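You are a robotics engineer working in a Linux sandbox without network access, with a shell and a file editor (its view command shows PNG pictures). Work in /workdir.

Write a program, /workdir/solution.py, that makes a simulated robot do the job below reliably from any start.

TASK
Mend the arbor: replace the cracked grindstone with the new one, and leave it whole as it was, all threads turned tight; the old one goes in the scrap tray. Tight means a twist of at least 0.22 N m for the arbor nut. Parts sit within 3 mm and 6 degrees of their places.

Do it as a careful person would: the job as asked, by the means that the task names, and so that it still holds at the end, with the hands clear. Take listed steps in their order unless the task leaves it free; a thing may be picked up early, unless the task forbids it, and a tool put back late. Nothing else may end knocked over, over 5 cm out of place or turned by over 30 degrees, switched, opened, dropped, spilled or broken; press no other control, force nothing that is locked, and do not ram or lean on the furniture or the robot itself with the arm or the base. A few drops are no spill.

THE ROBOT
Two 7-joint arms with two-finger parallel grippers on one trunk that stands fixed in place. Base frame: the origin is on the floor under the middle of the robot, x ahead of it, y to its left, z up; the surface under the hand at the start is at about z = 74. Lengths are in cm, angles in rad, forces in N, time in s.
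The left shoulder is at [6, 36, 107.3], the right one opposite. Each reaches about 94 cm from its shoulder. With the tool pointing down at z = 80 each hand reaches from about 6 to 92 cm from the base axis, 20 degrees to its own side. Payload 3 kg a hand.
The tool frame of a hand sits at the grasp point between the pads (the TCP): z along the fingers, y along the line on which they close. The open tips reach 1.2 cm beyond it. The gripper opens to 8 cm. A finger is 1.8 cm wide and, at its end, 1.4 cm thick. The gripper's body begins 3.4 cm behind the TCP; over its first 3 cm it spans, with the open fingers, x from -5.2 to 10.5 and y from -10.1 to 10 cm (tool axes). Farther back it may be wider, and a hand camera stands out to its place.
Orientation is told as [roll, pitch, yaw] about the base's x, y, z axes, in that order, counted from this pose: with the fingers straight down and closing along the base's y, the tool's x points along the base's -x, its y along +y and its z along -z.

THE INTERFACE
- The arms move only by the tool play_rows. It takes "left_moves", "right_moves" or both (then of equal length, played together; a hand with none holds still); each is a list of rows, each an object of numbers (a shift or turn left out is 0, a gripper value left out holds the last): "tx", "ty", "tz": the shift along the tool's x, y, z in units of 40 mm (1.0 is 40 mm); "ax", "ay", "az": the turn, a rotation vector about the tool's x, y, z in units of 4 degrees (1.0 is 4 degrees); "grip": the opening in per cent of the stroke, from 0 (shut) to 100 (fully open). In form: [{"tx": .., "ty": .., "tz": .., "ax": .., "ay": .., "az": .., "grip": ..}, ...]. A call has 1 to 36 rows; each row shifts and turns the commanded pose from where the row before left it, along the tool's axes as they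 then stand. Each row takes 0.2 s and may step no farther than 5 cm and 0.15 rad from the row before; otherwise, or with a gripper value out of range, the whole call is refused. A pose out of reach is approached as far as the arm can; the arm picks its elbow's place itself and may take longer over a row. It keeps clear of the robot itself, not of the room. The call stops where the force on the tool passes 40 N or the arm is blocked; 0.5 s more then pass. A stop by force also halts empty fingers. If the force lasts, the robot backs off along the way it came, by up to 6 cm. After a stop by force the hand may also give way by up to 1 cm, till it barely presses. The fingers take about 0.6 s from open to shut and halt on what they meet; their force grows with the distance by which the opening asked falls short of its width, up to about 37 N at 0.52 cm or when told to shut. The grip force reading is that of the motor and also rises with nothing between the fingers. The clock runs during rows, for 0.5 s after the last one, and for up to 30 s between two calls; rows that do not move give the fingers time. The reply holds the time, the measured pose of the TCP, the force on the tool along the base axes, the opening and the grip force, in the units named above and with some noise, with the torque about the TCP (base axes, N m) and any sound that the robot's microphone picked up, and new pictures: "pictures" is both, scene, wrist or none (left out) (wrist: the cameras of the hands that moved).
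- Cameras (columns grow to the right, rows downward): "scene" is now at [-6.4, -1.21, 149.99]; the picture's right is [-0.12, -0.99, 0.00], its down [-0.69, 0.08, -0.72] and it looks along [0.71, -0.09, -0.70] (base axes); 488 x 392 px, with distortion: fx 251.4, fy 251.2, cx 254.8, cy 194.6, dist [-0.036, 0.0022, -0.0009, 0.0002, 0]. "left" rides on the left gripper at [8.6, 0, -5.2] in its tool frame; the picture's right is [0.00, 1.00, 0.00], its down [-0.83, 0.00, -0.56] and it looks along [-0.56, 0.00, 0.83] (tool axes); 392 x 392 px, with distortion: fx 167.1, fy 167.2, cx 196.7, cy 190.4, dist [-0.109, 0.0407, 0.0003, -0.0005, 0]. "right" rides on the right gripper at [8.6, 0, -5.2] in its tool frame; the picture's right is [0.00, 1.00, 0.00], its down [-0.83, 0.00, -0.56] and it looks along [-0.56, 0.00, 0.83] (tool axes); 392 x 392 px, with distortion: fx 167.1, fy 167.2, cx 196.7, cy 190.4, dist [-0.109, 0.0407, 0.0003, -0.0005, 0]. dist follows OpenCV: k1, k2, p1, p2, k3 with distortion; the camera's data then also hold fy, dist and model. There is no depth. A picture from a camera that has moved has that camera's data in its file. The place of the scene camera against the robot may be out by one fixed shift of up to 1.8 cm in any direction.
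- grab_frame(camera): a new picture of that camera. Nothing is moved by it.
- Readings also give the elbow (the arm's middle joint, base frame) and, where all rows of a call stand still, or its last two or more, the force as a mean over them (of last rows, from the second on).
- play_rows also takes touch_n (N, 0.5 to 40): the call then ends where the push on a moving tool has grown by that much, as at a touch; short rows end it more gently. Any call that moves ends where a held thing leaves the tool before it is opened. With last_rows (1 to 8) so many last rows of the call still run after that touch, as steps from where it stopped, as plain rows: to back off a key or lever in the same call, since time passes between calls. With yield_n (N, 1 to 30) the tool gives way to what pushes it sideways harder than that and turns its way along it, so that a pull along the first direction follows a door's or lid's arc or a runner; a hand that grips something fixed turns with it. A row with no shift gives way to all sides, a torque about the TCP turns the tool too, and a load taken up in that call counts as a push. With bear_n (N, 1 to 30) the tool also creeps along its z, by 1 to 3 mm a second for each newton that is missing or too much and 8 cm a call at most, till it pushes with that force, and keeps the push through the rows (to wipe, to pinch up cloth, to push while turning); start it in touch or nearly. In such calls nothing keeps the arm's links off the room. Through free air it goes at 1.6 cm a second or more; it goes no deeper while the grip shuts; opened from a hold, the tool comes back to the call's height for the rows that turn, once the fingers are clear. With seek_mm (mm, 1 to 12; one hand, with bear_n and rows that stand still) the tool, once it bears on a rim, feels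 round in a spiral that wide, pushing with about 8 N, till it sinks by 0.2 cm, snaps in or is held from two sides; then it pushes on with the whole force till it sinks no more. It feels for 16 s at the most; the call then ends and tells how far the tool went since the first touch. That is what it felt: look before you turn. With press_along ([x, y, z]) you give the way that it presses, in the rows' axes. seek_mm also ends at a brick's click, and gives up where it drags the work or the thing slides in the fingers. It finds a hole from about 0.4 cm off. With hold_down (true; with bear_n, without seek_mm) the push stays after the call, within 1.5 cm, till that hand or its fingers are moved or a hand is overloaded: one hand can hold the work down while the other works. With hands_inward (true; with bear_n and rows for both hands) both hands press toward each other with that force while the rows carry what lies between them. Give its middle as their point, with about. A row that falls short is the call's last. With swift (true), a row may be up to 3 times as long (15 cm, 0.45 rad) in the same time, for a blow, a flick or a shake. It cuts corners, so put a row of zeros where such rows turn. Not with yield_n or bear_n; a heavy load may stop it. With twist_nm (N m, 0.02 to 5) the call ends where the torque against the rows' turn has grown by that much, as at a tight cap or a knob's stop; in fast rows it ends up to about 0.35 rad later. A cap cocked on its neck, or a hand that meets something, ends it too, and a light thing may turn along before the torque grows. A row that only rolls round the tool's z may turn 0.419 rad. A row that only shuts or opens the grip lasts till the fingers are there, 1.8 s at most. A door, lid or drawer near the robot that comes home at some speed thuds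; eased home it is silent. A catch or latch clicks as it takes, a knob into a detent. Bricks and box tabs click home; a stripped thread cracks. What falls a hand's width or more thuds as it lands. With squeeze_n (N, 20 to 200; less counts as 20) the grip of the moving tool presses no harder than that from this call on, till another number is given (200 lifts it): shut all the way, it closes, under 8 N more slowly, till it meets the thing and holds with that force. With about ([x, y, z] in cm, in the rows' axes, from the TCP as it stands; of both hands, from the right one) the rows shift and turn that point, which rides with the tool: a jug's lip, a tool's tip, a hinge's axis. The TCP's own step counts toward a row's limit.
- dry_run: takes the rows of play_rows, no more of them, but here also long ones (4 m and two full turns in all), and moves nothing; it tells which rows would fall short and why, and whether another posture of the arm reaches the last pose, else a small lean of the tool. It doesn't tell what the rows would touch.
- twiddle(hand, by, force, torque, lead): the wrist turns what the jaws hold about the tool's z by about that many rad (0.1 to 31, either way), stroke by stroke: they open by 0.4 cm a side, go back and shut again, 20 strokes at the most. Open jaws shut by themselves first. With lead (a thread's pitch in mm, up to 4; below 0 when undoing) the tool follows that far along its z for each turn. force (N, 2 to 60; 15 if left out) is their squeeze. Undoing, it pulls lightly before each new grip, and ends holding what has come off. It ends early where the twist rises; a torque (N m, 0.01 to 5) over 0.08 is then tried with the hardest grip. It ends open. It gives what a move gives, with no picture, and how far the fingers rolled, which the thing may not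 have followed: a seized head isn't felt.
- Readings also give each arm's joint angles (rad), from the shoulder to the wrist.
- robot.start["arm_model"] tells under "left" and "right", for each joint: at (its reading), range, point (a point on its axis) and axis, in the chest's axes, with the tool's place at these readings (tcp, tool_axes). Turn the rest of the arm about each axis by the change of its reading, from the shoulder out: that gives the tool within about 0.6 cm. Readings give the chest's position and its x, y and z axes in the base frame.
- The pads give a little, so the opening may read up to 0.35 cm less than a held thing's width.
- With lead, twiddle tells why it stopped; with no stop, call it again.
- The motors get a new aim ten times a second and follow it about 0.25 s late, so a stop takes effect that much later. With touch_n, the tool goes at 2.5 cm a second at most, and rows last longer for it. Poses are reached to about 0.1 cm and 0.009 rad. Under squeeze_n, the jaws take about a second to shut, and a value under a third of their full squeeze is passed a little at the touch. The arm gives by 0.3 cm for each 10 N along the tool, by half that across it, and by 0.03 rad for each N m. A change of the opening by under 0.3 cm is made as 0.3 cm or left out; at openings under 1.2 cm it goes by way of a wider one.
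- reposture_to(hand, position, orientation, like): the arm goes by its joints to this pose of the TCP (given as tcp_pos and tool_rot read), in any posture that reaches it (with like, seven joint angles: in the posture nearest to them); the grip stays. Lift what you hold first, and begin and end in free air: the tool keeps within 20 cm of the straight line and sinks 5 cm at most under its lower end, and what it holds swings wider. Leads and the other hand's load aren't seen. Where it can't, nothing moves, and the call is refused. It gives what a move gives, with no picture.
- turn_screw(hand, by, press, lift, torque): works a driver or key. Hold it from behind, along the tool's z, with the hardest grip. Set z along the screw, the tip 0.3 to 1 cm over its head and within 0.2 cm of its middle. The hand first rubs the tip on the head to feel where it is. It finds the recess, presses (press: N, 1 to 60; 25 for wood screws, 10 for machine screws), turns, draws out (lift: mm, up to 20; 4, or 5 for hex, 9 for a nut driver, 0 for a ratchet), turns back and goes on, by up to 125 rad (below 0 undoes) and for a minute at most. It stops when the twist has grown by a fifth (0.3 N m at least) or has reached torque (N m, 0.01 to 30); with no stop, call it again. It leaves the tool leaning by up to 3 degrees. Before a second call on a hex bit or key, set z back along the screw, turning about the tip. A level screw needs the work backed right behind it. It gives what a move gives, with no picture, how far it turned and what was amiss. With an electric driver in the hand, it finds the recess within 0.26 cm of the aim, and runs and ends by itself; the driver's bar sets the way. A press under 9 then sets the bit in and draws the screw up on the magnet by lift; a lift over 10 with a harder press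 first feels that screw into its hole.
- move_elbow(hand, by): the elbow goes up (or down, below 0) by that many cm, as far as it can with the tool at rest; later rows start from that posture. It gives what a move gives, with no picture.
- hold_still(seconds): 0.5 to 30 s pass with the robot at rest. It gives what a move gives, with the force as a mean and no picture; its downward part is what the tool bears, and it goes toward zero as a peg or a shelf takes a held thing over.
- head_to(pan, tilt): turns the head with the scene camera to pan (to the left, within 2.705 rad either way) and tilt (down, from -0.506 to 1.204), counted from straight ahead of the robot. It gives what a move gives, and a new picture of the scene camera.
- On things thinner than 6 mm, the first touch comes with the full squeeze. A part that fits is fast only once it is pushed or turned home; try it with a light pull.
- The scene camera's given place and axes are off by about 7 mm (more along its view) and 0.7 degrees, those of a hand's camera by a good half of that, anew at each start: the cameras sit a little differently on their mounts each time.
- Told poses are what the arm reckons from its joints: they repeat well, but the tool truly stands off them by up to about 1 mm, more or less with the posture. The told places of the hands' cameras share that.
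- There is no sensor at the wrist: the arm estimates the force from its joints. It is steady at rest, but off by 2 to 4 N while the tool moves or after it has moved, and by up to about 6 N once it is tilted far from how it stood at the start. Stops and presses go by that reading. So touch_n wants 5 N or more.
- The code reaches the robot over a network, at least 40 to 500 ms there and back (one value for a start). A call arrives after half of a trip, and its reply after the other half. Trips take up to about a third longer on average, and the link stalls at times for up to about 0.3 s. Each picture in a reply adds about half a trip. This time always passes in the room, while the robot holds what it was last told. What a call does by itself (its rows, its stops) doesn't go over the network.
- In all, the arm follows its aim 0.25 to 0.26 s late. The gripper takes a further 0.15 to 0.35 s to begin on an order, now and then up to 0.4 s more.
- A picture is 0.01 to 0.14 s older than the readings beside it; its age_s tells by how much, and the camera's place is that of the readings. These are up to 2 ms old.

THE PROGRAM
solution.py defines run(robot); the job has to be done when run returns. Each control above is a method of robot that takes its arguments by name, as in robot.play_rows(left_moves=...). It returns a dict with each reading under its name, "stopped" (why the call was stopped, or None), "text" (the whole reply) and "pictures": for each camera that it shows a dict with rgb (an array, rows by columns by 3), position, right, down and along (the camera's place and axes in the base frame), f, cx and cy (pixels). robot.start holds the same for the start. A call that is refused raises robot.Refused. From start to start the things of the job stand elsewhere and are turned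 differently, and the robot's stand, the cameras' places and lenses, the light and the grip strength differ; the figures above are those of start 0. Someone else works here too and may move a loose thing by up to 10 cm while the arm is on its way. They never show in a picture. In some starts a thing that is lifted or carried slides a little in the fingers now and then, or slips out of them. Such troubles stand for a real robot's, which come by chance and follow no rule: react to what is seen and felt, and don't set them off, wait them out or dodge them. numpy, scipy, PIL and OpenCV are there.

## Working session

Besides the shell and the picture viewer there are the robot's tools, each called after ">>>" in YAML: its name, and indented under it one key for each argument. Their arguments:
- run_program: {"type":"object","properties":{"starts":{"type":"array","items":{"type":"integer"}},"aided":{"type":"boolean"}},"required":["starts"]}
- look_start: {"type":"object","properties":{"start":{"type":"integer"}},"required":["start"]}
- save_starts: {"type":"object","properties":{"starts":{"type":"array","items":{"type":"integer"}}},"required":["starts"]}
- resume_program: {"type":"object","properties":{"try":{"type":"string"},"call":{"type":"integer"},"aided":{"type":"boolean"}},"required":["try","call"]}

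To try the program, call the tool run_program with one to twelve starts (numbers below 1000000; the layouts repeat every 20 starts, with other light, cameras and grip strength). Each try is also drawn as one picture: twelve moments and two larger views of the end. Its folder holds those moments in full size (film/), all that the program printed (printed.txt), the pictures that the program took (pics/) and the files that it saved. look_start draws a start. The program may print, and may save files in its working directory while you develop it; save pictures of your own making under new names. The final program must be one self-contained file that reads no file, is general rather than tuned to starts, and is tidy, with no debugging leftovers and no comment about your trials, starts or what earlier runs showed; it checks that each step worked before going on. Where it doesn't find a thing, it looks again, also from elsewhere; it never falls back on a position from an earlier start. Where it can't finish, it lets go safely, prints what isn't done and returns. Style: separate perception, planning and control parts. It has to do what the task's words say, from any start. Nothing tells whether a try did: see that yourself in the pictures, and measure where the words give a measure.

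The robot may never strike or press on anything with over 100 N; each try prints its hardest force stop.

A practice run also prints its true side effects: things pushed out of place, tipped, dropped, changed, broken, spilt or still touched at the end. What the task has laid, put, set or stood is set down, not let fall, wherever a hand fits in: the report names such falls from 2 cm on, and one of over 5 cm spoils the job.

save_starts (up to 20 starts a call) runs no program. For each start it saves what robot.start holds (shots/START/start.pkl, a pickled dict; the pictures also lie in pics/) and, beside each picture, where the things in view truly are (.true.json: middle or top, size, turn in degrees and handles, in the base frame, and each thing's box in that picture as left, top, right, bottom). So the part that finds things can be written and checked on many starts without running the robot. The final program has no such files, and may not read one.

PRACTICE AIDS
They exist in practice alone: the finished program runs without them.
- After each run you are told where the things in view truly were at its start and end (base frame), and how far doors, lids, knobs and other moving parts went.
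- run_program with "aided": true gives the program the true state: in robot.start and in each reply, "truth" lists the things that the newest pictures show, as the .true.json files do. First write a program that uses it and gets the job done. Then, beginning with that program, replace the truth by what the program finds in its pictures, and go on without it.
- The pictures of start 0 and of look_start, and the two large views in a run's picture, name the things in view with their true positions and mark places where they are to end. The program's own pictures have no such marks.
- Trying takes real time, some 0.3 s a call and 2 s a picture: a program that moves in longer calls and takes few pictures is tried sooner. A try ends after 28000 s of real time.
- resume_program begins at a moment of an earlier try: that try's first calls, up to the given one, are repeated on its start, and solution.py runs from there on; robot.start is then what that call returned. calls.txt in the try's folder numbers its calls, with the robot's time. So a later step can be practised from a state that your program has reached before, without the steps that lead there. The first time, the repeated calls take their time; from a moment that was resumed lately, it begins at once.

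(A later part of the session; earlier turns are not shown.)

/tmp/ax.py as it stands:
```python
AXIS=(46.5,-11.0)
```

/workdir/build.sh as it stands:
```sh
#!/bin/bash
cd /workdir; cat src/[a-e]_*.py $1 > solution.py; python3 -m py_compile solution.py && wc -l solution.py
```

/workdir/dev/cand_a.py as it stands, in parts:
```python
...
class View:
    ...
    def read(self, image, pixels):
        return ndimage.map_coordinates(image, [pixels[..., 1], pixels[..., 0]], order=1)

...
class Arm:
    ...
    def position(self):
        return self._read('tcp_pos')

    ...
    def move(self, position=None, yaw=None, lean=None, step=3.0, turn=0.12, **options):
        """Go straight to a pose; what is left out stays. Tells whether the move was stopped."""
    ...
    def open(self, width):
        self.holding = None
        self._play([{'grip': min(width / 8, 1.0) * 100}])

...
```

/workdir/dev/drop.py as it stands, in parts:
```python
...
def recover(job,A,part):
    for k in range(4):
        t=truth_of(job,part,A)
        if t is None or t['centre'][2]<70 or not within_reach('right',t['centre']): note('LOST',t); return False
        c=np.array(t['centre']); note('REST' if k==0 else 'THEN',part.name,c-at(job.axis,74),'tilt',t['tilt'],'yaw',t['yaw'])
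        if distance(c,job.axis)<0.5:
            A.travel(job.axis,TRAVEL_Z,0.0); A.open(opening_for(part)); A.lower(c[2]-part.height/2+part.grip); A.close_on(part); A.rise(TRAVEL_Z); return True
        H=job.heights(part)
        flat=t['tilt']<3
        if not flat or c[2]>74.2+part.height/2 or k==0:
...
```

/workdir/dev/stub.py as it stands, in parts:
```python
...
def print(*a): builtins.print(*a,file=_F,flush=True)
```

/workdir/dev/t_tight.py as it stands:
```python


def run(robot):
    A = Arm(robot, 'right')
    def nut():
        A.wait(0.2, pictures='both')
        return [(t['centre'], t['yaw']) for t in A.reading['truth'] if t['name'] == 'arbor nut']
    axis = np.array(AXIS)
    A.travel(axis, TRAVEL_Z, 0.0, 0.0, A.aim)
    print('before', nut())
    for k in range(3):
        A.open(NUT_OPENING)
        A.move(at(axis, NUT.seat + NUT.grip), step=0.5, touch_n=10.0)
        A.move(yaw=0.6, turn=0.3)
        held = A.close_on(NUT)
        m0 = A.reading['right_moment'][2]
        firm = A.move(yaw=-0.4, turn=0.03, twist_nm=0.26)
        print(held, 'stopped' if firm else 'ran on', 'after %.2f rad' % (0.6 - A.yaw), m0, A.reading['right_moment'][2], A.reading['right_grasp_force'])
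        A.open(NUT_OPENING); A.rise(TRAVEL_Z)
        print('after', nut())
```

>>> run_program:
  starts: [130,131,132,133,134,135,136,137,138,139]

```text
start 130: the program ran to its end; ended at 951 s after 436 calls; force stops 0; side effects: none; picture: runs/064_start130/film.png
truly, at the start (base frame, cm): new grindstone middle [70.7, -23.3, 75.2], turned 148.0 degrees; steel flange middle [66.5, -11.0, 83.8], turned -90.0 degrees; spacer sleeve middle [66.5, -11.0, 85.0], turned -90.0 degrees; arbor nut middle [66.5, -11.0, 86.4], turned -90.0 degrees; cracked grindstone middle [66.5, -11.0, 82.1], turned -90.0 degrees; arbor tray top [59.5, 11.1, 74.4], turned -107.0 degrees; polish bar middle [59.0, 28.5, 74.8], turned 3.0 degrees; dressing stick middle [74.5, 28.5, 74.8], turned -4.0 degrees; scrap tray middle [59.5, 11.1, 75.5], turned -107.0 degrees; brown mailer right inner wall middle [59.7, 40.6, 74.1], turned to 0.0 degrees (shut 90.0, open 0.0)
truly, at the end (base frame, cm): new grindstone middle [66.5, -10.9, 82.1], turned 160.0 degrees; steel flange middle [66.6, -11.0, 83.8], turned -90.0 degrees; spacer sleeve middle [66.6, -11.0, 85.0], turned -97.0 degrees; arbor nut middle [66.5, -11.0, 86.4], turned -150.0 degrees; cracked grindstone middle [59.8, 11.5, 75.6], turned -67.0 degrees; arbor tray top [59.5, 11.1, 74.4], turned -107.0 degrees; brown mailer right front ear middle [50.3, 49.9, 74.1], turned to -0.0 degrees (shut 90.0, open 0.0); brown mailer front wall middle [50.2, 62.0, 74.1], turned to -0.0 degrees (shut 90.0, open 0.0); brown mailer right outer wall middle [59.7, 48.5, 74.1], turned to -0.0 degrees (shut 90.0, open 0.0); brown mailer middle [59.7, 62.0, 74.1], turned -90.0 degrees; brown mailer right wall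 top middle [59.7, 44.5, 74.1], turned to 0.0 degrees (shut 90.0, open 0.0); brown mailer left front ear middle [50.3, 74.2, 74.1], turned to -0.0 degrees (shut 90.0, open 0.0); brown mailer right inner wall middle [59.7, 40.6, 74.1], turned to 0.0 degrees (shut 90.0, open 0.0)
truly, parts that move: brown mailer right inner wall turns from 90 (shut) to 0 (open) degrees: 0 at the start, 0 to 0 on the way, 0 at the end; brown mailer right wall top turns from 90 (shut) to 0 (open) degrees: 0 at the start, 0 to 0 on the way, 0 at the end; brown mailer right outer wall turns from 90 (shut) to 0 (open) degrees: -0 at the start, -0 to -0 on the way, -0 at the end; brown mailer right front ear turns from 90 (shut) to 0 (open) degrees: -0 at the start, -0 to -0 on the way, -0 at the end; brown mailer right back ear turns from 90 (shut) to 0 (open) degrees: 0 at the start, 0 to 0 on the way, 0 at the end; brown mailer front wall turns from 90 (shut) to 0 (open) degrees: -0 at the start, -0 to -0 on the way, -0 at the end; brown mailer left front ear turns from 90 (shut) to 0 (open) degrees: -0 at the start, -0 to -0 on the way, -0 at the end; brown mailer left outer wall turns from 90 (shut) to 0 (open) degrees: -0 at the start, -0 to -0 on the way, -0 at the end
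The arbor is mended.

start 131: the program ran to its end; ended at 829 s after 436 calls; force stops 0; side effects: none; picture: runs/064_start131/film.png
truly, at the start (base frame, cm): new grindstone middle [44.1, -32.2, 75.2], turned 71.0 degrees; steel flange middle [46.5, -11.0, 83.8], turned -90.0 degrees; spacer sleeve middle [46.5, -11.0, 85.0], turned -90.0 degrees; arbor nut middle [46.5, -11.0, 86.4], turned -90.0 degrees; cracked grindstone middle [46.5, -11.0, 82.1], turned -90.0 degrees; arbor tray top [41.7, 10.4, 74.4], turned -60.0 degrees; scrap tray middle [41.7, 10.4, 75.5], turned -60.0 degrees; leaflet middle [64.5, -8.2, 87.3], turned -93.0 degrees; polish bar middle [39.0, 28.5, 74.8], turned 3.0 degrees; dressing stick middle [54.5, 28.5, 74.8], turned -4.0 degrees
truly, at the end (base frame, cm): new grindstone middle [46.5, -10.9, 82.1], turned 71.0 degrees; steel flange middle [46.6, -11.0, 83.8], turned -90.0 degrees; spacer sleeve middle [46.4, -10.9, 85.0], turned -90.0 degrees; arbor nut middle [46.5, -11.0, 86.4], turned -146.0 degrees; cracked grindstone middle [41.9, 10.6, 75.6], turned -96.0 degrees; arbor tray top [41.7, 10.4, 74.4], turned -60.0 degrees; brown mailer right outer wall middle [39.7, 48.5, 74.1], turned to -0.0 degrees (shut 90.0, open 0.0); brown mailer middle [39.7, 62.0, 74.1], turned -90.0 degrees; brown mailer right back ear middle [49.1, 49.9, 74.1], turned to 0.0 degrees (shut 90.0, open 0.0); brown mailer back wall middle [49.3, 62.0, 74.1], turned to -0.0 degrees (shut 90.0, open 0.0); brown mailer right wall top middle [39.7, 44.5, 74.1], turned to 0.0 degrees (shut 90.0, open 0.0); brown mailer right front ear middle [30.3, 49.9, 74.1], turned to -0.0 degrees (shut 90.0, open 0.0); brown mailer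 front wall middle [30.2, 62.0, 74.1], turned to -0.0 degrees (shut 90.0, open 0.0); brown mailer right inner wall middle [39.7, 40.6, 74.1], turned to 0.0 degrees (shut 90.0, open 0.0); brown mailer right lid wing middle [58.7, 50.6, 74.1], turned to 0.0 degrees (shut 90.0, open 0.0); brown mailer lid middle [58.7, 62.0, 74.1], turned to -0.0 degrees (shut 90.0, open 0.0)
truly, parts that move: brown mailer right inner wall turns from 90 (shut) to 0 (open) degrees: 0 at the start, 0 to 0 on the way, 0 at the end; brown mailer right wall top turns from 90 (shut) to 0 (open) degrees: 0 at the start, 0 to 0 on the way, 0 at the end; brown mailer right outer wall turns from 90 (shut) to 0 (open) degrees: -0 at the start, -0 to -0 on the way, -0 at the end; brown mailer right back ear turns from 90 (shut) to 0 (open) degrees: 0 at the start, 0 to 0 on the way, 0 at the end; brown mailer right front ear turns from 90 (shut) to 0 (open) degrees: -0 at the start, -0 to -0 on the way, -0 at the end; brown mailer right lid wing turns from 90 (shut) to 0 (open) degrees: 0 at the start, 0 to 0 on the way, 0 at the end; brown mailer back wall turns from 90 (shut) to 0 (open) degrees: -0 at the start, -0 to -0 on the way, -0 at the end; brown mailer front wall turns from 90 (shut) to 0 (open) degrees: -0 at the start, -0 to -0 on the way, -0 at the end
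The arbor is mended.

start 132: the program ran to its end; ended at 894 s after 484 calls; force stops 1, the hardest at 40 N; side effects: none; picture: runs/064_start132/film.png
truly, at the start (base frame, cm): new grindstone middle [81.4, -30.2, 75.2], turned 130.0 degrees; steel flange middle [71.5, -11.0, 83.8], turned -90.0 degrees; spacer sleeve middle [71.5, -11.0, 85.0], turned -90.0 degrees; arbor nut middle [71.5, -11.0, 86.4], turned -90.0 degrees; cracked grindstone middle [71.5, -11.0, 82.1], turned -90.0 degrees; arbor tray top [61.6, 6.2, 74.4], turned -72.0 degrees; scrap tray middle [61.6, 6.2, 75.5], turned -72.0 degrees; polish bar middle [64.0, 28.5, 74.8], turned 3.0 degrees; dressing stick middle [79.5, 28.5, 74.8], turned -4.0 degrees; brown mailer right inner wall middle [64.8, 40.6, 74.1], turned to 0.0 degrees (shut 90.0, open 0.0)
truly, at the end (base frame, cm): new grindstone middle [71.4, -11.0, 82.1], turned 130.0 degrees; steel flange middle [71.6, -11.0, 83.8], turned 45.0 degrees; spacer sleeve middle [71.6, -11.0, 85.0], turned -91.0 degrees; arbor nut middle [71.5, -11.0, 86.4], turned -129.0 degrees; cracked grindstone middle [61.7, 6.2, 75.6], turned -113.0 degrees; arbor tray top [61.6, 6.2, 74.4], turned -72.0 degrees; brown mailer right front ear middle [55.3, 49.9, 74.1], turned to -0.0 degrees (shut 90.0, open 0.0); brown mailer front wall middle [55.2, 62.0, 74.1], turned to -0.0 degrees (shut 90.0, open 0.0); brown mailer left front ear middle [55.3, 74.1, 74.1], turned to -0.0 degrees (shut 90.0, open 0.0); brown mailer right outer wall middle [64.8, 48.5, 74.1], turned to -0.0 degrees (shut 90.0, open 0.0); brown mailer middle [64.8, 62.0, 74.1], turned -90.0 degrees; brown mailer right wall top middle [64.8, 44.5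, 74.1], turned to 0.0 degrees (shut 90.0, open 0.0); brown mailer right inner wall middle [64.8, 40.6, 74.1], turned to 0.0 degrees (shut 90.0, open 0.0)
truly, parts that move: brown mailer right inner wall turns from 90 (shut) to 0 (open) degrees: 0 at the start, 0 to 0 on the way, 0 at the end; brown mailer right wall top turns from 90 (shut) to 0 (open) degrees: 0 at the start, 0 to 0 on the way, 0 at the end; brown mailer right front ear turns from 90 (shut) to 0 (open) degrees: -0 at the start, -0 to -0 on the way, -0 at the end; brown mailer right outer wall turns from 90 (shut) to 0 (open) degrees: -0 at the start, -0 to -0 on the way, -0 at the end; brown mailer front wall turns from 90 (shut) to 0 (open) degrees: -0 at the start, -0 to -0 on the way, -0 at the end; brown mailer right back ear turns from 90 (shut) to 0 (open) degrees: 0 at the start, 0 to 0 on the way, 0 at the end; brown mailer left front ear turns from 90 (shut) to 0 (open) degrees: -0 at the start, -0 to -0 on the way, -0 at the end
The steel flange slipped from the fingers and is fetched again.
The arbor is mended.

start 133: the program ran to its end; ended at 978 s after 541 calls; force stops 0; side effects: none; picture: runs/064_start133/film.png
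truly, at the start (base frame, cm): new grindstone middle [74.1, -27.6, 75.2], turned -179.0 degrees; steel flange middle [76.5, -11.0, 83.8], turned -90.0 degrees; spacer sleeve middle [76.5, -11.0, 85.0], turned -90.0 degrees; arbor nut middle [76.5, -11.0, 86.4], turned -90.0 degrees; cracked grindstone middle [76.5, -11.0, 82.1], turned -90.0 degrees; arbor tray top [81.2, 10.5, 74.4], turned -112.0 degrees; polish bar middle [69.0, 28.5, 74.8], turned 3.0 degrees; scrap tray middle [81.2, 10.5, 75.5], turned -112.0 degrees
truly, at the end (base frame, cm): new grindstone middle [76.5, -10.9, 82.1], turned -179.0 degrees; steel flange middle [76.5, -11.0, 83.8], turned -93.0 degrees; arbor nut middle [76.5, -11.0, 86.4], turned -150.0 degrees; cracked grindstone middle [80.8, 10.7, 75.6], turned -90.0 degrees; arbor tray top [81.2, 10.5, 74.4], turned -112.0 degrees; brown mailer right front ear middle [60.3, 49.9, 74.1], turned to -0.0 degrees (shut 90.0, open 0.0); brown mailer front wall middle [60.2, 62.0, 74.1], turned to -0.0 degrees (shut 90.0, open 0.0); brown mailer left front ear middle [60.3, 74.1, 74.1], turned to -0.0 degrees (shut 90.0, open 0.0)
truly, parts that move: brown mailer right inner wall turns from 90 (shut) to 0 (open) degrees: 0 at the start, 0 to 0 on the way, 0 at the end; brown mailer right front ear turns from 90 (shut) to 0 (open) degrees: -0 at the start, -0 to -0 on the way, -0 at the end; brown mailer right wall top turns from 90 (shut) to 0 (open) degrees: 0 at the start, 0 to 0 on the way, 0 at the end; brown mailer right outer wall turns from 90 (shut) to 0 (open) degrees: -0 at the start, -0 to -0 on the way, -0 at the end; brown mailer front wall turns from 90 (shut) to 0 (open) degrees: -0 at the start, -0 to -0 on the way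, -0 at the end; brown mailer left front ear turns from 90 (shut) to 0 (open) degrees: -0 at the start, -0 to -0 on the way, -0 at the end; brown mailer right back ear turns from 90 (shut) to 0 (open) degrees: 0 at the start, 0 to 0 on the way, 0 at the end; brown mailer right lid wing turns from 90 (shut) to 0 (open) degrees: 0 at the start, 0 to 0 on the way, 0 at the end
The arbor nut slipped from the fingers and is fetched again.
The steel flange slipped from the fingers and is fetched again.
The arbor nut slipped from the fingers and is fetched again.
The arbor is mended.

start 134: the program ran to its end; ended at 815 s after 418 calls; force stops 0; side effects: none; picture: runs/064_start134/film.png
truly, at the start (base frame, cm): new grindstone middle [47.2, -13.4, 75.2], turned -152.0 degrees; steel flange middle [56.5, -16.0, 83.8], turned -90.0 degrees; spacer sleeve middle [56.5, -16.0, 85.0], turned -90.0 degrees; arbor nut middle [56.5, -16.0, 86.4], turned -90.0 degrees; cracked grindstone middle [56.5, -16.0, 82.1], turned -90.0 degrees; arbor tray top [47.3, 1.4, 74.4], turned -76.0 degrees; scrap tray middle [47.3, 1.4, 75.5], turned -76.0 degrees; dressing stick middle [64.5, 23.5, 74.8], turned -4.0 degrees; polish bar middle [49.0, 23.5, 74.8], turned 3.0 degrees; leaflet middle [83.7, -4.9, 87.3], turned -103.0 degrees
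truly, at the end (base frame, cm): new grindstone middle [56.5, -16.0, 82.1], turned -129.0 degrees; steel flange middle [56.4, -16.0, 83.8], turned -90.0 degrees; spacer sleeve middle [56.5, -15.9, 85.0], turned -91.0 degrees; arbor nut middle [56.5, -16.0, 86.4], turned -144.0 degrees; cracked grindstone middle [47.5, 1.5, 75.6], turned -119.0 degrees; arbor tray top [47.3, 1.4, 74.4], turned -76.0 degrees; brown mailer front wall middle [40.2, 57.0, 74.1], turned to -0.0 degrees (shut 90.0, open 0.0); brown mailer middle [49.8, 57.0, 74.1], turned -90.0 degrees; brown mailer right front ear middle [40.3, 44.9, 74.1], turned to -0.0 degrees (shut 90.0, open 0.0); brown mailer right outer wall middle [49.8, 43.5, 74.1], turned to -0.0 degrees (shut 90.0, open 0.0); brown mailer right wall top middle [49.8, 39.5, 74.1], turned to 0.0 degrees (shut 90.0, open 0.0); brown mailer left outer wall middle [49.8, 70.5, 74.1], turned to -0.0 degrees (shut 90.0, open 0.0); brown mailer back wall middle [59.3, 57.0, 74.1], turned to -0.0 degrees (shut 90.0, open 0.0); brown mailer right back ear middle [59.2, 44.9, 74.1], turned to 0.0 degrees (shut 90.0, open 0.0); brown mailer right inner wall middle [49.8, 35.6, 74.1], turned to 0.0 degrees (shut 90.0, open 0.0); brown mailer left back ear middle [59.2, 69.1, 74.1], turned to 0.0 degrees (shut 90.0, open 0.0)
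truly, parts that move: brown mailer right inner wall turns from 90 (shut) to 0 (open) degrees: 0 at the start, 0 to 0 on the way, 0 at the end; brown mailer right wall top turns from 90 (shut) to 0 (open) degrees: 0 at the start, 0 to 0 on the way, 0 at the end; brown mailer right outer wall turns from 90 (shut) to 0 (open) degrees: -0 at the start, -0 to -0 on the way, -0 at the end; brown mailer right back ear turns from 90 (shut) to 0 (open) degrees: 0 at the start, 0 to 0 on the way, 0 at the end; brown mailer right front ear turns from 90 (shut) to 0 (open) degrees: -0 at the start, -0 to -0 on the way, -0 at the end; brown mailer right lid wing turns from 90 (shut) to 0 (open) degrees: 0 at the start, 0 to 0 on the way, 0 at the end; brown mailer front wall turns from 90 (shut) to 0 (open) degrees: -0 at the start, -0 to -0 on the way, -0 at the end; brown mailer back wall turns from 90 (shut) to 0 (open) degrees: -0 at the start, -0 to -0 on the way, -0 at the end
The arbor is mended.

start 135: the program ran to its end; ended at 843 s after 422 calls; force stops 0; side effects: none; picture: runs/064_start135/film.png
truly, at the start (base frame, cm): new grindstone middle [78.0, -26.4, 75.2], turned 161.0 degrees; steel flange middle [71.5, -21.0, 83.8], turned -90.0 degrees; spacer sleeve middle [71.5, -21.0, 85.0], turned -90.0 degrees; arbor nut middle [71.5, -21.0, 86.4], turned -90.0 degrees; cracked grindstone middle [71.5, -21.0, 82.1], turned -90.0 degrees; arbor tray top [69.9, 1.9, 74.4], turned -80.0 degrees; polish bar middle [64.0, 18.5, 74.8], turned 3.0 degrees; scrap tray middle [69.9, 1.9, 75.5], turned -80.0 degrees; dressing stick middle [79.5, 18.5, 74.8], turned -4.0 degrees; brown mailer right inner wall middle [64.7, 30.6, 74.1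], turned to 0.0 degrees (shut 90.0, open 0.0)
truly, at the end (base frame, cm): new grindstone middle [71.5, -21.0, 82.1], turned 162.0 degrees; steel flange middle [71.5, -20.9, 83.8], turned -91.0 degrees; spacer sleeve middle [71.4, -20.9, 85.0], turned -91.0 degrees; arbor nut middle [71.5, -21.0, 86.4], turned -144.0 degrees; cracked grindstone middle [70.0, 2.1, 75.6], turned -119.0 degrees; arbor tray top [69.9, 1.9, 74.4], turned -80.0 degrees; brown mailer front wall middle [55.2, 52.0, 74.1], turned to -0.0 degrees (shut 90.0, open 0.0); brown mailer left front ear middle [55.3, 64.2, 74.1], turned to -0.0 degrees (shut 90.0, open 0.0); brown mailer right front ear middle [55.3, 39.9, 74.1], turned to -0.0 degrees (shut 90.0, open 0.0); brown mailer middle [64.7, 52.0, 74.1], turned -90.0 degrees; brown mailer left outer wall middle [64.7, 65.5, 74.1], turned to -0.0 degrees (shut 90.0, open 0.0)
truly, parts that move: brown mailer right inner wall turns from 90 (shut) to 0 (open) degrees: 0 at the start, 0 to 0 on the way, 0 at the end; brown mailer right wall top turns from 90 (shut) to 0 (open) degrees: 0 at the start, 0 to 0 on the way, 0 at the end; brown mailer right front ear turns from 90 (shut) to 0 (open) degrees: -0 at the start, -0 to -0 on the way, -0 at the end; brown mailer right outer wall turns from 90 (shut) to 0 (open) degrees: -0 at the start, -0 to -0 on the way, -0 at the end; brown mailer front wall turns from 90 (shut) to 0 (open) degrees: -0 at the start, -0 to -0 on the way, -0 at the end; brown mailer left front ear turns from 90 (shut) to 0 (open) degrees: -0 at the start, -0 to -0 on the way, -0 at the end; brown mailer left outer wall turns from 90 (shut) to 0 (open) degrees: -0 at the start, -0 to -0 on the way, -0 at the end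; brown mailer right back ear turns from 90 (shut) to 0 (open) degrees: 0 at the start, 0 to 0 on the way, 0 at the end
The arbor is mended.

start 136: the program ran to its end; ended at 783 s after 414 calls; force stops 0; side effects: none; picture: runs/064_start136/film.png
truly, at the start (base frame, cm): new grindstone middle [60.2, -22.6, 75.2], turned -78.0 degrees; steel flange middle [66.5, -11.0, 83.8], turned -90.0 degrees; spacer sleeve middle [66.5, -11.0, 85.0], turned -90.0 degrees; arbor nut middle [66.5, -11.0, 86.4], turned -90.0 degrees; cracked grindstone middle [66.5, -11.0, 82.1], turned -90.0 degrees; arbor tray top [67.2, 7.0, 74.4], turned -98.0 degrees; polish bar middle [59.0, 28.5, 74.8], turned 3.0 degrees; scrap tray middle [67.2, 7.0, 75.5], turned -98.0 degrees
truly, at the end (base frame, cm): new grindstone middle [66.4, -11.0, 82.1], turned -79.0 degrees; steel flange middle [66.6, -11.0, 83.8], turned -90.0 degrees; spacer sleeve middle [66.5, -11.0, 85.0], turned -91.0 degrees; arbor nut middle [66.5, -11.0, 86.4], turned -158.0 degrees; cracked grindstone middle [67.5, 7.1, 75.6], turned -55.0 degrees; arbor tray top [67.2, 7.0, 74.4], turned -98.0 degrees; brown mailer right front ear middle [50.3, 49.9, 74.1], turned to -0.0 degrees (shut 90.0, open 0.0); brown mailer front wall middle [50.2, 62.0, 74.1], turned to -0.0 degrees (shut 90.0, open 0.0); brown mailer right outer wall middle [59.7, 48.5, 74.1], turned to -0.0 degrees (shut 90.0, open 0.0); brown mailer middle [59.7, 62.0, 74.1], turned -90.0 degrees; brown mailer right wall top middle [59.7, 44.5, 74.1], turned to 0.0 degrees (shut 90.0, open 0.0); brown mailer left front ear middle [50.3, 74.2, 74.1], turned to -0.0 degrees (shut 90.0, open 0.0); brown mailer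 right inner wall middle [59.7, 40.6, 74.1], turned to 0.0 degrees (shut 90.0, open 0.0)
truly, parts that move: brown mailer right inner wall turns from 90 (shut) to 0 (open) degrees: 0 at the start, 0 to 0 on the way, 0 at the end; brown mailer right front ear turns from 90 (shut) to 0 (open) degrees: -0 at the start, -0 to -0 on the way, -0 at the end; brown mailer right wall top turns from 90 (shut) to 0 (open) degrees: 0 at the start, 0 to 0 on the way, 0 at the end; brown mailer right outer wall turns from 90 (shut) to 0 (open) degrees: -0 at the start, -0 to -0 on the way, -0 at the end; brown mailer front wall turns from 90 (shut) to 0 (open) degrees: -0 at the start, -0 to -0 on the way, -0 at the end; brown mailer left front ear turns from 90 (shut) to 0 (open) degrees: -0 at the start, -0 to -0 on the way, -0 at the end; brown mailer left outer wall turns from 90 (shut) to 0 (open) degrees: -0 at the start, -0 to -0 on the way, -0 at the end
The arbor is mended.

start 137: the program ran to its end; ended at 836 s after 426 calls; force stops 0; side effects: none; picture: runs/064_start137/film.png
truly, at the start (base frame, cm): new grindstone middle [31.8, -10.1, 75.2], turned 116.0 degrees; steel flange middle [46.5, -11.0, 83.8], turned -90.0 degrees; spacer sleeve middle [46.5, -11.0, 85.0], turned -90.0 degrees; arbor nut middle [46.5, -11.0, 86.4], turned -90.0 degrees; cracked grindstone middle [46.5, -11.0, 82.1], turned -90.0 degrees; arbor tray top [37.5, 11.1, 74.4], turned -120.0 degrees; leaflet middle [71.3, -2.4, 87.3], turned -72.0 degrees; dressing stick middle [54.5, 28.5, 74.8], turned -4.0 degrees; scrap tray middle [37.5, 11.1, 75.5], turned -120.0 degrees; polish bar middle [39.0, 28.5, 74.8], turned 3.0 degrees
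truly, at the end (base frame, cm): new grindstone middle [46.5, -10.9, 82.1], turned 99.0 degrees; steel flange middle [46.4, -11.0, 83.8], turned -90.0 degrees; spacer sleeve middle [46.5, -11.0, 85.0], turned -90.0 degrees; arbor nut middle [46.5, -11.0, 86.4], turned -146.0 degrees; cracked grindstone middle [37.8, 11.2, 75.6], turned -79.0 degrees; arbor tray top [37.5, 11.1, 74.4], turned -120.0 degrees; brown mailer right outer wall middle [39.7, 48.5, 74.1], turned to -0.0 degrees (shut 90.0, open 0.0); brown mailer middle [39.7, 62.0, 74.1], turned -90.0 degrees; brown mailer right back ear middle [49.1, 49.9, 74.1], turned to 0.0 degrees (shut 90.0, open 0.0); brown mailer back wall middle [49.3, 62.0, 74.1], turned to -0.0 degrees (shut 90.0, open 0.0); brown mailer right wall top middle [39.7, 44.5, 74.1], turned to 0.0 degrees (shut 90.0, open 0.0); brown mailer right front ear middle [30.3, 49.9, 74.1], turned to -0.0 degrees (shut 90.0, open 0.0); brown mailer front wall middle [30.2, 62.0, 74.1], turned to -0.0 degrees (shut 90.0, open 0.0); brown mailer right inner wall middle [39.7, 40.6, 74.1], turned to 0.0 degrees (shut 90.0, open 0.0); brown mailer right lid wing middle [58.7, 50.6, 74.1], turned to 0.0 degrees (shut 90.0, open 0.0); brown mailer lid middle [58.7, 62.0, 74.1], turned to -0.0 degrees (shut 90.0, open 0.0)
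truly, parts that move: brown mailer right inner wall turns from 90 (shut) to 0 (open) degrees: 0 at the start, 0 to 0 on the way, 0 at the end; brown mailer right wall top turns from 90 (shut) to 0 (open) degrees: 0 at the start, 0 to 0 on the way, 0 at the end; brown mailer right back ear turns from 90 (shut) to 0 (open) degrees: 0 at the start, 0 to 0 on the way, 0 at the end; brown mailer right lid wing turns from 90 (shut) to 0 (open) degrees: 0 at the start, 0 to 0 on the way, 0 at the end; brown mailer right outer wall turns from 90 (shut) to 0 (open) degrees: -0 at the start, -0 to -0 on the way, -0 at the end; brown mailer right front ear turns from 90 (shut) to 0 (open) degrees: -0 at the start, -0 to -0 on the way, -0 at the end; brown mailer back wall turns from 90 (shut) to 0 (open) degrees: -0 at the start, -0 to -0 on the way, -0 at the end; brown mailer front wall turns from 90 (shut) to 0 (open) degrees: -0 at the start, -0 to -0 on the way, -0 at the end
The arbor is mended.

start 138: the program ran to its end; ended at 886 s after 431 calls; force stops 0; side effects: none; picture: runs/064_start138/film.png
truly, at the start (base frame, cm): new grindstone middle [57.7, -43.9, 75.2], turned 91.0 degrees; steel flange middle [56.5, -16.0, 83.8], turned -90.0 degrees; arbor nut middle [56.5, -16.0, 86.4], turned -90.0 degrees; cracked grindstone middle [56.5, -16.0, 82.1], turned -90.0 degrees; arbor tray top [53.8, 5.5, 74.4], turned -63.0 degrees; leaflet middle [78.3, -3.1, 87.3], turned -76.0 degrees; scrap tray middle [53.8, 5.5, 75.5], turned -63.0 degrees; dressing stick middle [64.5, 23.5, 74.8], turned -4.0 degrees; polish bar middle [49.0, 23.5, 74.8], turned 3.0 degrees
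truly, at the end (base frame, cm): new grindstone middle [56.5, -15.9, 82.1], turned 95.0 degrees; steel flange middle [56.5, -15.9, 83.8], turned -91.0 degrees; arbor nut middle [56.5, -16.0, 86.4], turned -163.0 degrees; cracked grindstone middle [54.1, 5.3, 75.6], turned -102.0 degrees; arbor tray top [53.8, 5.5, 74.4], turned -63.0 degrees; brown mailer front wall middle [40.2, 57.0, 74.1], turned to -0.0 degrees (shut 90.0, open 0.0); brown mailer middle [49.7, 57.0, 74.1], turned -90.0 degrees; brown mailer right front ear middle [40.3, 44.9, 74.1], turned to -0.0 degrees (shut 90.0, open 0.0); brown mailer right outer wall middle [49.7, 43.5, 74.1], turned to -0.0 degrees (shut 90.0, open 0.0); brown mailer left front ear middle [40.3, 69.2, 74.1], turned to -0.0 degrees (shut 90.0, open 0.0); brown mailer right wall top middle [49.7, 39.5, 74.1], turned to 0.0 degrees (shut 90.0, open 0.0); brown mailer back wall middle [59.3, 57.0, 74.1], turned to -0.0 degrees (shut 90.0, open 0.0); brown mailer left outer wall middle [49.7, 70.5, 74.1], turned to -0.0 degrees (shut 90.0, open 0.0); brown mailer right back ear middle [59.1, 44.9, 74.1], turned to 0.0 degrees (shut 90.0, open 0.0); brown mailer right inner wall middle [49.7, 35.6, 74.1], turned to 0.0 degrees (shut 90.0, open 0.0); brown mailer left wall top middle [49.7, 74.5, 74.1], turned to 0.0 degrees (shut 90.0, open 0.0)
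truly, parts that move: brown mailer right inner wall turns from 90 (shut) to 0 (open) degrees: 0 at the start, 0 to 0 on the way, 0 at the end; brown mailer right wall top turns from 90 (shut) to 0 (open) degrees: 0 at the start, 0 to 0 on the way, 0 at the end; brown mailer right outer wall turns from 90 (shut) to 0 (open) degrees: -0 at the start, -0 to -0 on the way, -0 at the end; brown mailer right back ear turns from 90 (shut) to 0 (open) degrees: 0 at the start, 0 to 0 on the way, 0 at the end; brown mailer right front ear turns from 90 (shut) to 0 (open) degrees: -0 at the start, -0 to -0 on the way, -0 at the end; brown mailer right lid wing turns from 90 (shut) to 0 (open) degrees: 0 at the start, 0 to 0 on the way, 0 at the end; brown mailer front wall turns from 90 (shut) to 0 (open) degrees: -0 at the start, -0 to -0 on the way, -0 at the end; brown mailer back wall turns from 90 (shut) to 0 (open) degrees: -0 at the start, -0 to -0 on the way, -0 at the end
The arbor is mended.

start 139: the program ran to its end; ended at 831 s after 426 calls; force stops 0; side effects: none; picture: runs/064_start139/film.png
truly, at the start (base frame, cm): new grindstone middle [62.5, -23.4, 75.2], turned -42.0 degrees; steel flange middle [66.5, -11.0, 83.8], turned -90.0 degrees; spacer sleeve middle [66.5, -11.0, 85.0], turned -90.0 degrees; arbor nut middle [66.5, -11.0, 86.4], turned -90.0 degrees; cracked grindstone middle [66.5, -11.0, 82.1], turned -90.0 degrees; arbor tray top [60.8, 3.8, 74.4], turned -58.0 degrees; scrap tray middle [60.8, 3.8, 75.5], turned -58.0 degrees
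truly, at the end (base frame, cm): new grindstone middle [66.4, -11.0, 82.1], turned -54.0 degrees; steel flange middle [66.5, -10.9, 83.8], turned -90.0 degrees; spacer sleeve middle [66.4, -11.0, 85.0], turned -91.0 degrees; arbor nut middle [66.5, -11.0, 86.4], turned -132.0 degrees; cracked grindstone middle [61.0, 4.0, 75.6], turned -91.0 degrees; arbor tray top [60.8, 3.8, 74.4], turned -58.0 degrees; brown mailer right front ear middle [50.3, 49.9, 74.1], turned to -0.0 degrees (shut 90.0, open 0.0); brown mailer front wall middle [50.2, 62.0, 74.1], turned to -0.0 degrees (shut 90.0, open 0.0); brown mailer right outer wall middle [59.7, 48.5, 74.1], turned to -0.0 degrees (shut 90.0, open 0.0); brown mailer middle [59.7, 62.0, 74.1], turned -90.0 degrees; brown mailer right wall top middle [59.7, 44.5, 74.1], turned to 0.0 degrees (shut 90.0, open 0.0); brown mailer left front ear middle [50.3, 74.2, 74.1], turned to -0.0 degrees (shut 90.0, open 0.0); brown mailer right inner wall middle [59.7, 40.6, 74.1], turned to 0.0 degrees (shut 90.0, open 0.0); brown mailer left outer wall middle [59.7, 75.5, 74.1], turned to -0.0 degrees (shut 90.0, open 0.0)
truly, parts that move: brown mailer right front ear turns from 90 (shut) to 0 (open) degrees: -0 at the start, -0 to -0 on the way, -0 at the end; brown mailer right inner wall turns from 90 (shut) to 0 (open) degrees: 0 at the start, 0 to 0 on the way, 0 at the end; brown mailer right wall top turns from 90 (shut) to 0 (open) degrees: 0 at the start, 0 to 0 on the way, 0 at the end; brown mailer right outer wall turns from 90 (shut) to 0 (open) degrees: -0 at the start, -0 to -0 on the way, -0 at the end; brown mailer front wall turns from 90 (shut) to 0 (open) degrees: -0 at the start, -0 to -0 on the way, -0 at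 the end; brown mailer left front ear turns from 90 (shut) to 0 (open) degrees: -0 at the start, -0 to -0 on the way, -0 at the end; brown mailer left outer wall turns from 90 (shut) to 0 (open) degrees: -0 at the start, -0 to -0 on the way, -0 at the end
The arbor is mended.
```

```bash
cd /workdir && python3 - <<'EOF'
p='dev/t_tight.py'; s=open(p).read()
s=s.replace("    axis = np.array(AXIS)\n","    axis = A.position[:2] * 0 + AXES[round(robot.start['t'])]\n")
s=s.replace("for k in range(3):","for k in range(4):").replace("A.move(yaw=-0.4, turn=0.03, twist_nm=0.26)","A.move(yaw=-0.4, turn=0.03, **({'twist_nm': 0.26} if k < 3 else {}))")
open(p,'w').write(s)
ax={}
for n,a in ((132,(71.5,-11.0)),(139,(66.5,-11.0)),(133,(76.5,-11.0)),(138,(56.5,-16.0))):
    l=open(f'runs/064_start{n}/calls.txt').read().strip().split('\n')[-1].split(); t=round(float(l[1]))
    for d in (-1,0,1): ax[t+d]=a
    print(n,l)
open('/tmp/ax.py','w').write('AXES=%r\n'%ax)
EOF
./build.sh "/tmp/ax.py dev/t_tight.py"
```

```text
132 ['484', '893.7', 's', 'play_rows']
139 ['426', '830.4', 's', 'play_rows']
133 ['541', '978.0', 's', 'play_rows']
138 ['431', '886.1', 's', 'play_rows']
1220 solution.py
```

>>> resume_program:
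  try: "064_start132"
  call: 484
  aided: true

```text
start 132: the program ran to its end; ended at 955 s after 36 calls; force stops 1, the hardest at 40 N; side effects: none; picture: runs/065_start132/film.png
truly, at the start (base frame, cm): new grindstone middle [81.4, -30.2, 75.2], turned 130.0 degrees; steel flange middle [71.5, -11.0, 83.8], turned -90.0 degrees; spacer sleeve middle [71.5, -11.0, 85.0], turned -90.0 degrees; arbor nut middle [71.5, -11.0, 86.4], turned -90.0 degrees; cracked grindstone middle [71.5, -11.0, 82.1], turned -90.0 degrees; arbor tray top [61.6, 6.2, 74.4], turned -72.0 degrees; scrap tray middle [61.6, 6.2, 75.5], turned -72.0 degrees; polish bar middle [64.0, 28.5, 74.8], turned 3.0 degrees; dressing stick middle [79.5, 28.5, 74.8], turned -4.0 degrees; brown mailer right inner wall middle [64.8, 40.6, 74.1], turned to 0.0 degrees (shut 90.0, open 0.0)
truly, at the end (base frame, cm): new grindstone middle [71.4, -11.0, 82.1], turned 130.0 degrees; steel flange middle [71.6, -11.0, 83.8], turned 45.0 degrees; spacer sleeve middle [71.6, -11.0, 85.0], turned -91.0 degrees; arbor nut middle [71.5, -11.0, 86.4], turned -130.0 degrees; cracked grindstone middle [61.7, 6.2, 75.6], turned -113.0 degrees; arbor tray top [61.6, 6.2, 74.4], turned -72.0 degrees; scrap tray middle [61.6, 6.2, 75.5], turned -72.0 degrees; leaflet middle [98.4, -16.9, 87.3], turned -86.0 degrees; brown mailer right front ear middle [55.3, 49.9, 74.1], turned to -0.0 degrees (shut 90.0, open 0.0); brown mailer front wall middle [55.2, 62.0, 74.1], turned to -0.0 degrees (shut 90.0, open 0.0); brown mailer left front ear middle [55.3, 74.1, 74.1], turned to -0.0 degrees (shut 90.0, open 0.0); brown mailer right outer wall middle [64.8, 48.5, 74.1],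 turned to -0.0 degrees (shut 90.0, open 0.0); brown mailer middle [64.8, 62.0, 74.1], turned -90.0 degrees; polish bar middle [64.0, 28.5, 74.8], turned 3.0 degrees; dressing stick middle [79.5, 28.5, 74.8], turned -4.0 degrees; brown mailer right wall top middle [64.8, 44.5, 74.1], turned to 0.0 degrees (shut 90.0, open 0.0)
truly, parts that move: brown mailer right inner wall turns from 90 (shut) to 0 (open) degrees: 0 at the start, 0 to 0 on the way, 0 at the end; brown mailer right wall top turns from 90 (shut) to 0 (open) degrees: 0 at the start, 0 to 0 on the way, 0 at the end; brown mailer right front ear turns from 90 (shut) to 0 (open) degrees: -0 at the start, -0 to -0 on the way, -0 at the end; brown mailer right outer wall turns from 90 (shut) to 0 (open) degrees: -0 at the start, -0 to -0 on the way, -0 at the end; brown mailer front wall turns from 90 (shut) to 0 (open) degrees: -0 at the start, -0 to -0 on the way, -0 at the end; brown mailer right back ear turns from 90 (shut) to 0 (open) degrees: 0 at the start, 0 to 0 on the way, 0 at the end; brown mailer left front ear turns from 90 (shut) to 0 (open) degrees: -0 at the start, -0 to -0 on the way, -0 at the end
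before [([71.5, -11.0, 86.4], -129.0)]
True ran on after 1.00 rad -0.05 0.12 31.9
after [([71.5, -11.0, 86.4], -129.0)]
True stopped after 0.13 rad 0.07 -0.06 32.0
after [([71.5, -11.0, 86.4], -129.0)]
True stopped after 0.02 rad -0.33 -0.32 32.0
after [([71.5, -11.0, 86.4], -129.0)]
True ran on after 1.00 rad 0.0 0.28 31.8
after [([71.5, -11.0, 86.4], -130.0)]
```

>>> resume_program:
  try: "064_start139"
  call: 426
  aided: true

```text
start 139: the program ran to its end; ended at 887 s after 36 calls; force stops 0; side effects: none; picture: runs/066_start139/film.png
truly, at the start (base frame, cm): new grindstone middle [62.5, -23.4, 75.2], turned -42.0 degrees; steel flange middle [66.5, -11.0, 83.8], turned -90.0 degrees; spacer sleeve middle [66.5, -11.0, 85.0], turned -90.0 degrees; arbor nut middle [66.5, -11.0, 86.4], turned -90.0 degrees; cracked grindstone middle [66.5, -11.0, 82.1], turned -90.0 degrees; arbor tray top [60.8, 3.8, 74.4], turned -58.0 degrees; scrap tray middle [60.8, 3.8, 75.5], turned -58.0 degrees
truly, at the end (base frame, cm): new grindstone middle [66.4, -11.0, 82.1], turned -54.0 degrees; steel flange middle [66.5, -10.9, 83.8], turned -90.0 degrees; spacer sleeve middle [66.4, -11.0, 85.0], turned -91.0 degrees; arbor nut middle [66.5, -11.0, 86.4], turned -132.0 degrees; cracked grindstone middle [61.0, 4.0, 75.6], turned -91.0 degrees; arbor tray top [60.8, 3.8, 74.4], turned -58.0 degrees; scrap tray middle [60.8, 3.8, 75.5], turned -58.0 degrees; leaflet middle [90.4, -3.6, 87.3], turned -92.0 degrees; brown mailer right front ear middle [50.3, 49.9, 74.1], turned to -0.0 degrees (shut 90.0, open 0.0); brown mailer front wall middle [50.2, 62.0, 74.1], turned to -0.0 degrees (shut 90.0, open 0.0); brown mailer right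 outer wall middle [59.7, 48.5, 74.1], turned to -0.0 degrees (shut 90.0, open 0.0); brown mailer middle [59.7, 62.0, 74.1], turned -90.0 degrees; brown mailer right wall top middle [59.7, 44.5, 74.1], turned to 0.0 degrees (shut 90.0, open 0.0); brown mailer left front ear middle [50.3, 74.2, 74.1], turned to -0.0 degrees (shut 90.0, open 0.0); brown mailer right inner wall middle [59.7, 40.6, 74.1], turned to 0.0 degrees (shut 90.0, open 0.0); polish bar middle [59.0, 28.5, 74.8], turned 3.0 degrees
truly, parts that move: brown mailer right front ear turns from 90 (shut) to 0 (open) degrees: -0 at the start, -0 to -0 on the way, -0 at the end; brown mailer right inner wall turns from 90 (shut) to 0 (open) degrees: 0 at the start, 0 to 0 on the way, 0 at the end; brown mailer right wall top turns from 90 (shut) to 0 (open) degrees: 0 at the start, 0 to 0 on the way, 0 at the end; brown mailer right outer wall turns from 90 (shut) to 0 (open) degrees: -0 at the start, -0 to -0 on the way, -0 at the end; brown mailer front wall turns from 90 (shut) to 0 (open) degrees: -0 at the start, -0 to -0 on the way, -0 at the end; brown mailer left front ear turns from 90 (shut) to 0 (open) degrees: -0 at the start, -0 to -0 on the way, -0 at the end; brown mailer left outer wall turns from 90 (shut) to 0 (open) degrees: -0 at the start, -0 to -0 on the way, -0 at the end
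before [([66.5, -11.0, 86.4], -132.0)]
True stopped after 0.02 rad 0.02 -0.29 31.7
after [([66.5, -11.0, 86.4], -132.0)]
True stopped after 0.16 rad 0.06 0.09 31.7
after [([66.5, -11.0, 86.4], -132.0)]
True stopped after 0.02 rad -0.33 -0.36 31.8
after [([66.5, -11.0, 86.4], -132.0)]
True ran on after 1.00 rad -0.07 0.25 32.4
after [([66.5, -11.0, 86.4], -132.0)]
```

>>> resume_program:
  try: "064_start133"
  call: 541
  aided: true

```text
start 133: the program ran to its end; ended at 1041 s after 37 calls; force stops 0; side effects: none; picture: runs/067_start133/film.png
truly, at the start (base frame, cm): new grindstone middle [74.1, -27.6, 75.2], turned -179.0 degrees; steel flange middle [76.5, -11.0, 83.8], turned -90.0 degrees; spacer sleeve middle [76.5, -11.0, 85.0], turned -90.0 degrees; arbor nut middle [76.5, -11.0, 86.4], turned -90.0 degrees; cracked grindstone middle [76.5, -11.0, 82.1], turned -90.0 degrees; arbor tray top [81.2, 10.5, 74.4], turned -112.0 degrees; polish bar middle [69.0, 28.5, 74.8], turned 3.0 degrees; scrap tray middle [81.2, 10.5, 75.5], turned -112.0 degrees
truly, at the end (base frame, cm): new grindstone middle [76.5, -10.9, 82.1], turned -179.0 degrees; steel flange middle [76.5, -11.0, 83.8], turned -93.0 degrees; spacer sleeve middle [76.5, -10.9, 85.0], turned -91.0 degrees; arbor nut middle [76.5, -11.0, 86.4], turned -151.0 degrees; cracked grindstone middle [80.8, 10.7, 75.6], turned -90.0 degrees; arbor tray top [81.2, 10.5, 74.4], turned -112.0 degrees; scrap tray middle [81.2, 10.5, 75.5], turned -112.0 degrees; leaflet middle [106.0, -7.1, 87.3], turned -105.0 degrees; brown mailer right front ear middle [60.3, 49.9, 74.1], turned to -0.0 degrees (shut 90.0, open 0.0); brown mailer front wall middle [60.2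, 62.0, 74.1], turned to -0.0 degrees (shut 90.0, open 0.0); polish bar middle [69.0, 28.5, 74.8], turned 3.0 degrees; dressing stick middle [84.5, 28.5, 74.8], turned -4.0 degrees; brown mailer left front ear middle [60.3, 74.1, 74.1], turned to -0.0 degrees (shut 90.0, open 0.0)
truly, parts that move: brown mailer right inner wall turns from 90 (shut) to 0 (open) degrees: 0 at the start, 0 to 0 on the way, 0 at the end; brown mailer right front ear turns from 90 (shut) to 0 (open) degrees: -0 at the start, -0 to -0 on the way, -0 at the end; brown mailer right wall top turns from 90 (shut) to 0 (open) degrees: 0 at the start, 0 to 0 on the way, 0 at the end; brown mailer right outer wall turns from 90 (shut) to 0 (open) degrees: -0 at the start, -0 to -0 on the way, -0 at the end; brown mailer front wall turns from 90 (shut) to 0 (open) degrees: -0 at the start, -0 to -0 on the way, -0 at the end; brown mailer left front ear turns from 90 (shut) to 0 (open) degrees: -0 at the start, -0 to -0 on the way, -0 at the end; brown mailer right back ear turns from 90 (shut) to 0 (open) degrees: 0 at the start, 0 to 0 on the way, 0 at the end; brown mailer right lid wing turns from 90 (shut) to 0 (open) degrees: 0 at the start, 0 to 0 on the way, 0 at the end
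before [([76.5, -11.0, 86.4], -150.0)]
True stopped after 0.02 rad -0.02 -0.12 37.0
after [([76.5, -11.0, 86.4], -150.0)]
True stopped after 0.01 rad 0.17 0.07 37.3
after [([76.5, -11.0, 86.4], -150.0)]
True ran on after 1.00 rad 0.28 0.29 37.3
after [([76.5, -11.0, 86.4], -150.0)]
True ran on after 1.00 rad 0.09 0.24 37.2
after [([76.5, -11.0, 86.4], -151.0)]
```

>>> resume_program:
  try: "064_start138"
  call: 431
  aided: true

```text
start 138: the program ran to its end; ended at 947 s after 35 calls; force stops 0; side effects: none; picture: runs/068_start138/film.png
truly, at the start (base frame, cm): new grindstone middle [57.7, -43.9, 75.2], turned 91.0 degrees; steel flange middle [56.5, -16.0, 83.8], turned -90.0 degrees; arbor nut middle [56.5, -16.0, 86.4], turned -90.0 degrees; cracked grindstone middle [56.5, -16.0, 82.1], turned -90.0 degrees; arbor tray top [53.8, 5.5, 74.4], turned -63.0 degrees; leaflet middle [78.3, -3.1, 87.3], turned -76.0 degrees; scrap tray middle [53.8, 5.5, 75.5], turned -63.0 degrees; dressing stick middle [64.5, 23.5, 74.8], turned -4.0 degrees; polish bar middle [49.0, 23.5, 74.8], turned 3.0 degrees
truly, at the end (base frame, cm): new grindstone middle [56.5, -15.9, 82.1], turned 95.0 degrees; steel flange middle [56.5, -15.9, 83.8], turned -91.0 degrees; spacer sleeve middle [56.5, -16.0, 85.0], turned -91.0 degrees; arbor nut middle [56.5, -16.0, 86.4], turned -164.0 degrees; cracked grindstone middle [54.1, 5.3, 75.6], turned -102.0 degrees; arbor tray top [53.8, 5.5, 74.4], turned -63.0 degrees; leaflet middle [78.3, -3.1, 87.3], turned -76.0 degrees; scrap tray middle [53.8, 5.5, 75.5], turned -63.0 degrees; brown mailer front wall middle [40.2, 57.0, 74.1], turned to -0.0 degrees (shut 90.0, open 0.0); brown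 mailer middle [49.7, 57.0, 74.1], turned -90.0 degrees; brown mailer right front ear middle [40.3, 44.9, 74.1], turned to -0.0 degrees (shut 90.0, open 0.0); brown mailer right outer wall middle [49.7, 43.5, 74.1], turned to -0.0 degrees (shut 90.0, open 0.0); brown mailer left front ear middle [40.3, 69.2, 74.1], turned to -0.0 degrees (shut 90.0, open 0.0); brown mailer right wall top middle [49.7, 39.5, 74.1], turned to 0.0 degrees (shut 90.0, open 0.0); brown mailer back wall middle [59.3, 57.0, 74.1], turned to -0.0 degrees (shut 90.0, open 0.0); brown mailer left outer wall middle [49.7, 70.5, 74.1], turned to -0.0 degrees (shut 90.0, open 0.0)
truly, parts that move: brown mailer right inner wall turns from 90 (shut) to 0 (open) degrees: 0 at the start, 0 to 0 on the way, 0 at the end; brown mailer right wall top turns from 90 (shut) to 0 (open) degrees: 0 at the start, 0 to 0 on the way, 0 at the end; brown mailer right outer wall turns from 90 (shut) to 0 (open) degrees: -0 at the start, -0 to -0 on the way, -0 at the end; brown mailer right back ear turns from 90 (shut) to 0 (open) degrees: 0 at the start, 0 to 0 on the way, 0 at the end; brown mailer right front ear turns from 90 (shut) to 0 (open) degrees: -0 at the start, -0 to -0 on the way, -0 at the end; brown mailer right lid wing turns from 90 (shut) to 0 (open) degrees: 0 at the start, 0 to 0 on the way, 0 at the end; brown mailer front wall turns from 90 (shut) to 0 (open) degrees: -0 at the start, -0 to -0 on the way, -0 at the end; brown mailer back wall turns from 90 (shut) to 0 (open) degrees: -0 at the start, -0 to -0 on the way, -0 at the end
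before [([56.5, -16.0, 86.4], -163.0)]
True stopped after 0.02 rad 0.06 -0.01 39.0
after [([56.5, -16.0, 86.4], -163.0)]
True stopped after 0.00 rad 0.06 -0.13 39.5
after [([56.5, -16.0, 86.4], -163.0)]
True stopped after 0.24 rad 0.29 0.07 38.7
after [([56.5, -16.0, 86.4], -163.0)]
True ran on after 1.00 rad 0.03 0.41 38.9
after [([56.5, -16.0, 86.4], -164.0)]
```

```bash
cd /workdir && ./build.sh && md5sum solution.py dev/cand_a.py
```

```text
1199 solution.py
af99d4475c2733a5ef8e0d3fb2ee6b78  solution.py
af99d4475c2733a5ef8e0d3fb2ee6b78  dev/cand_a.py
```

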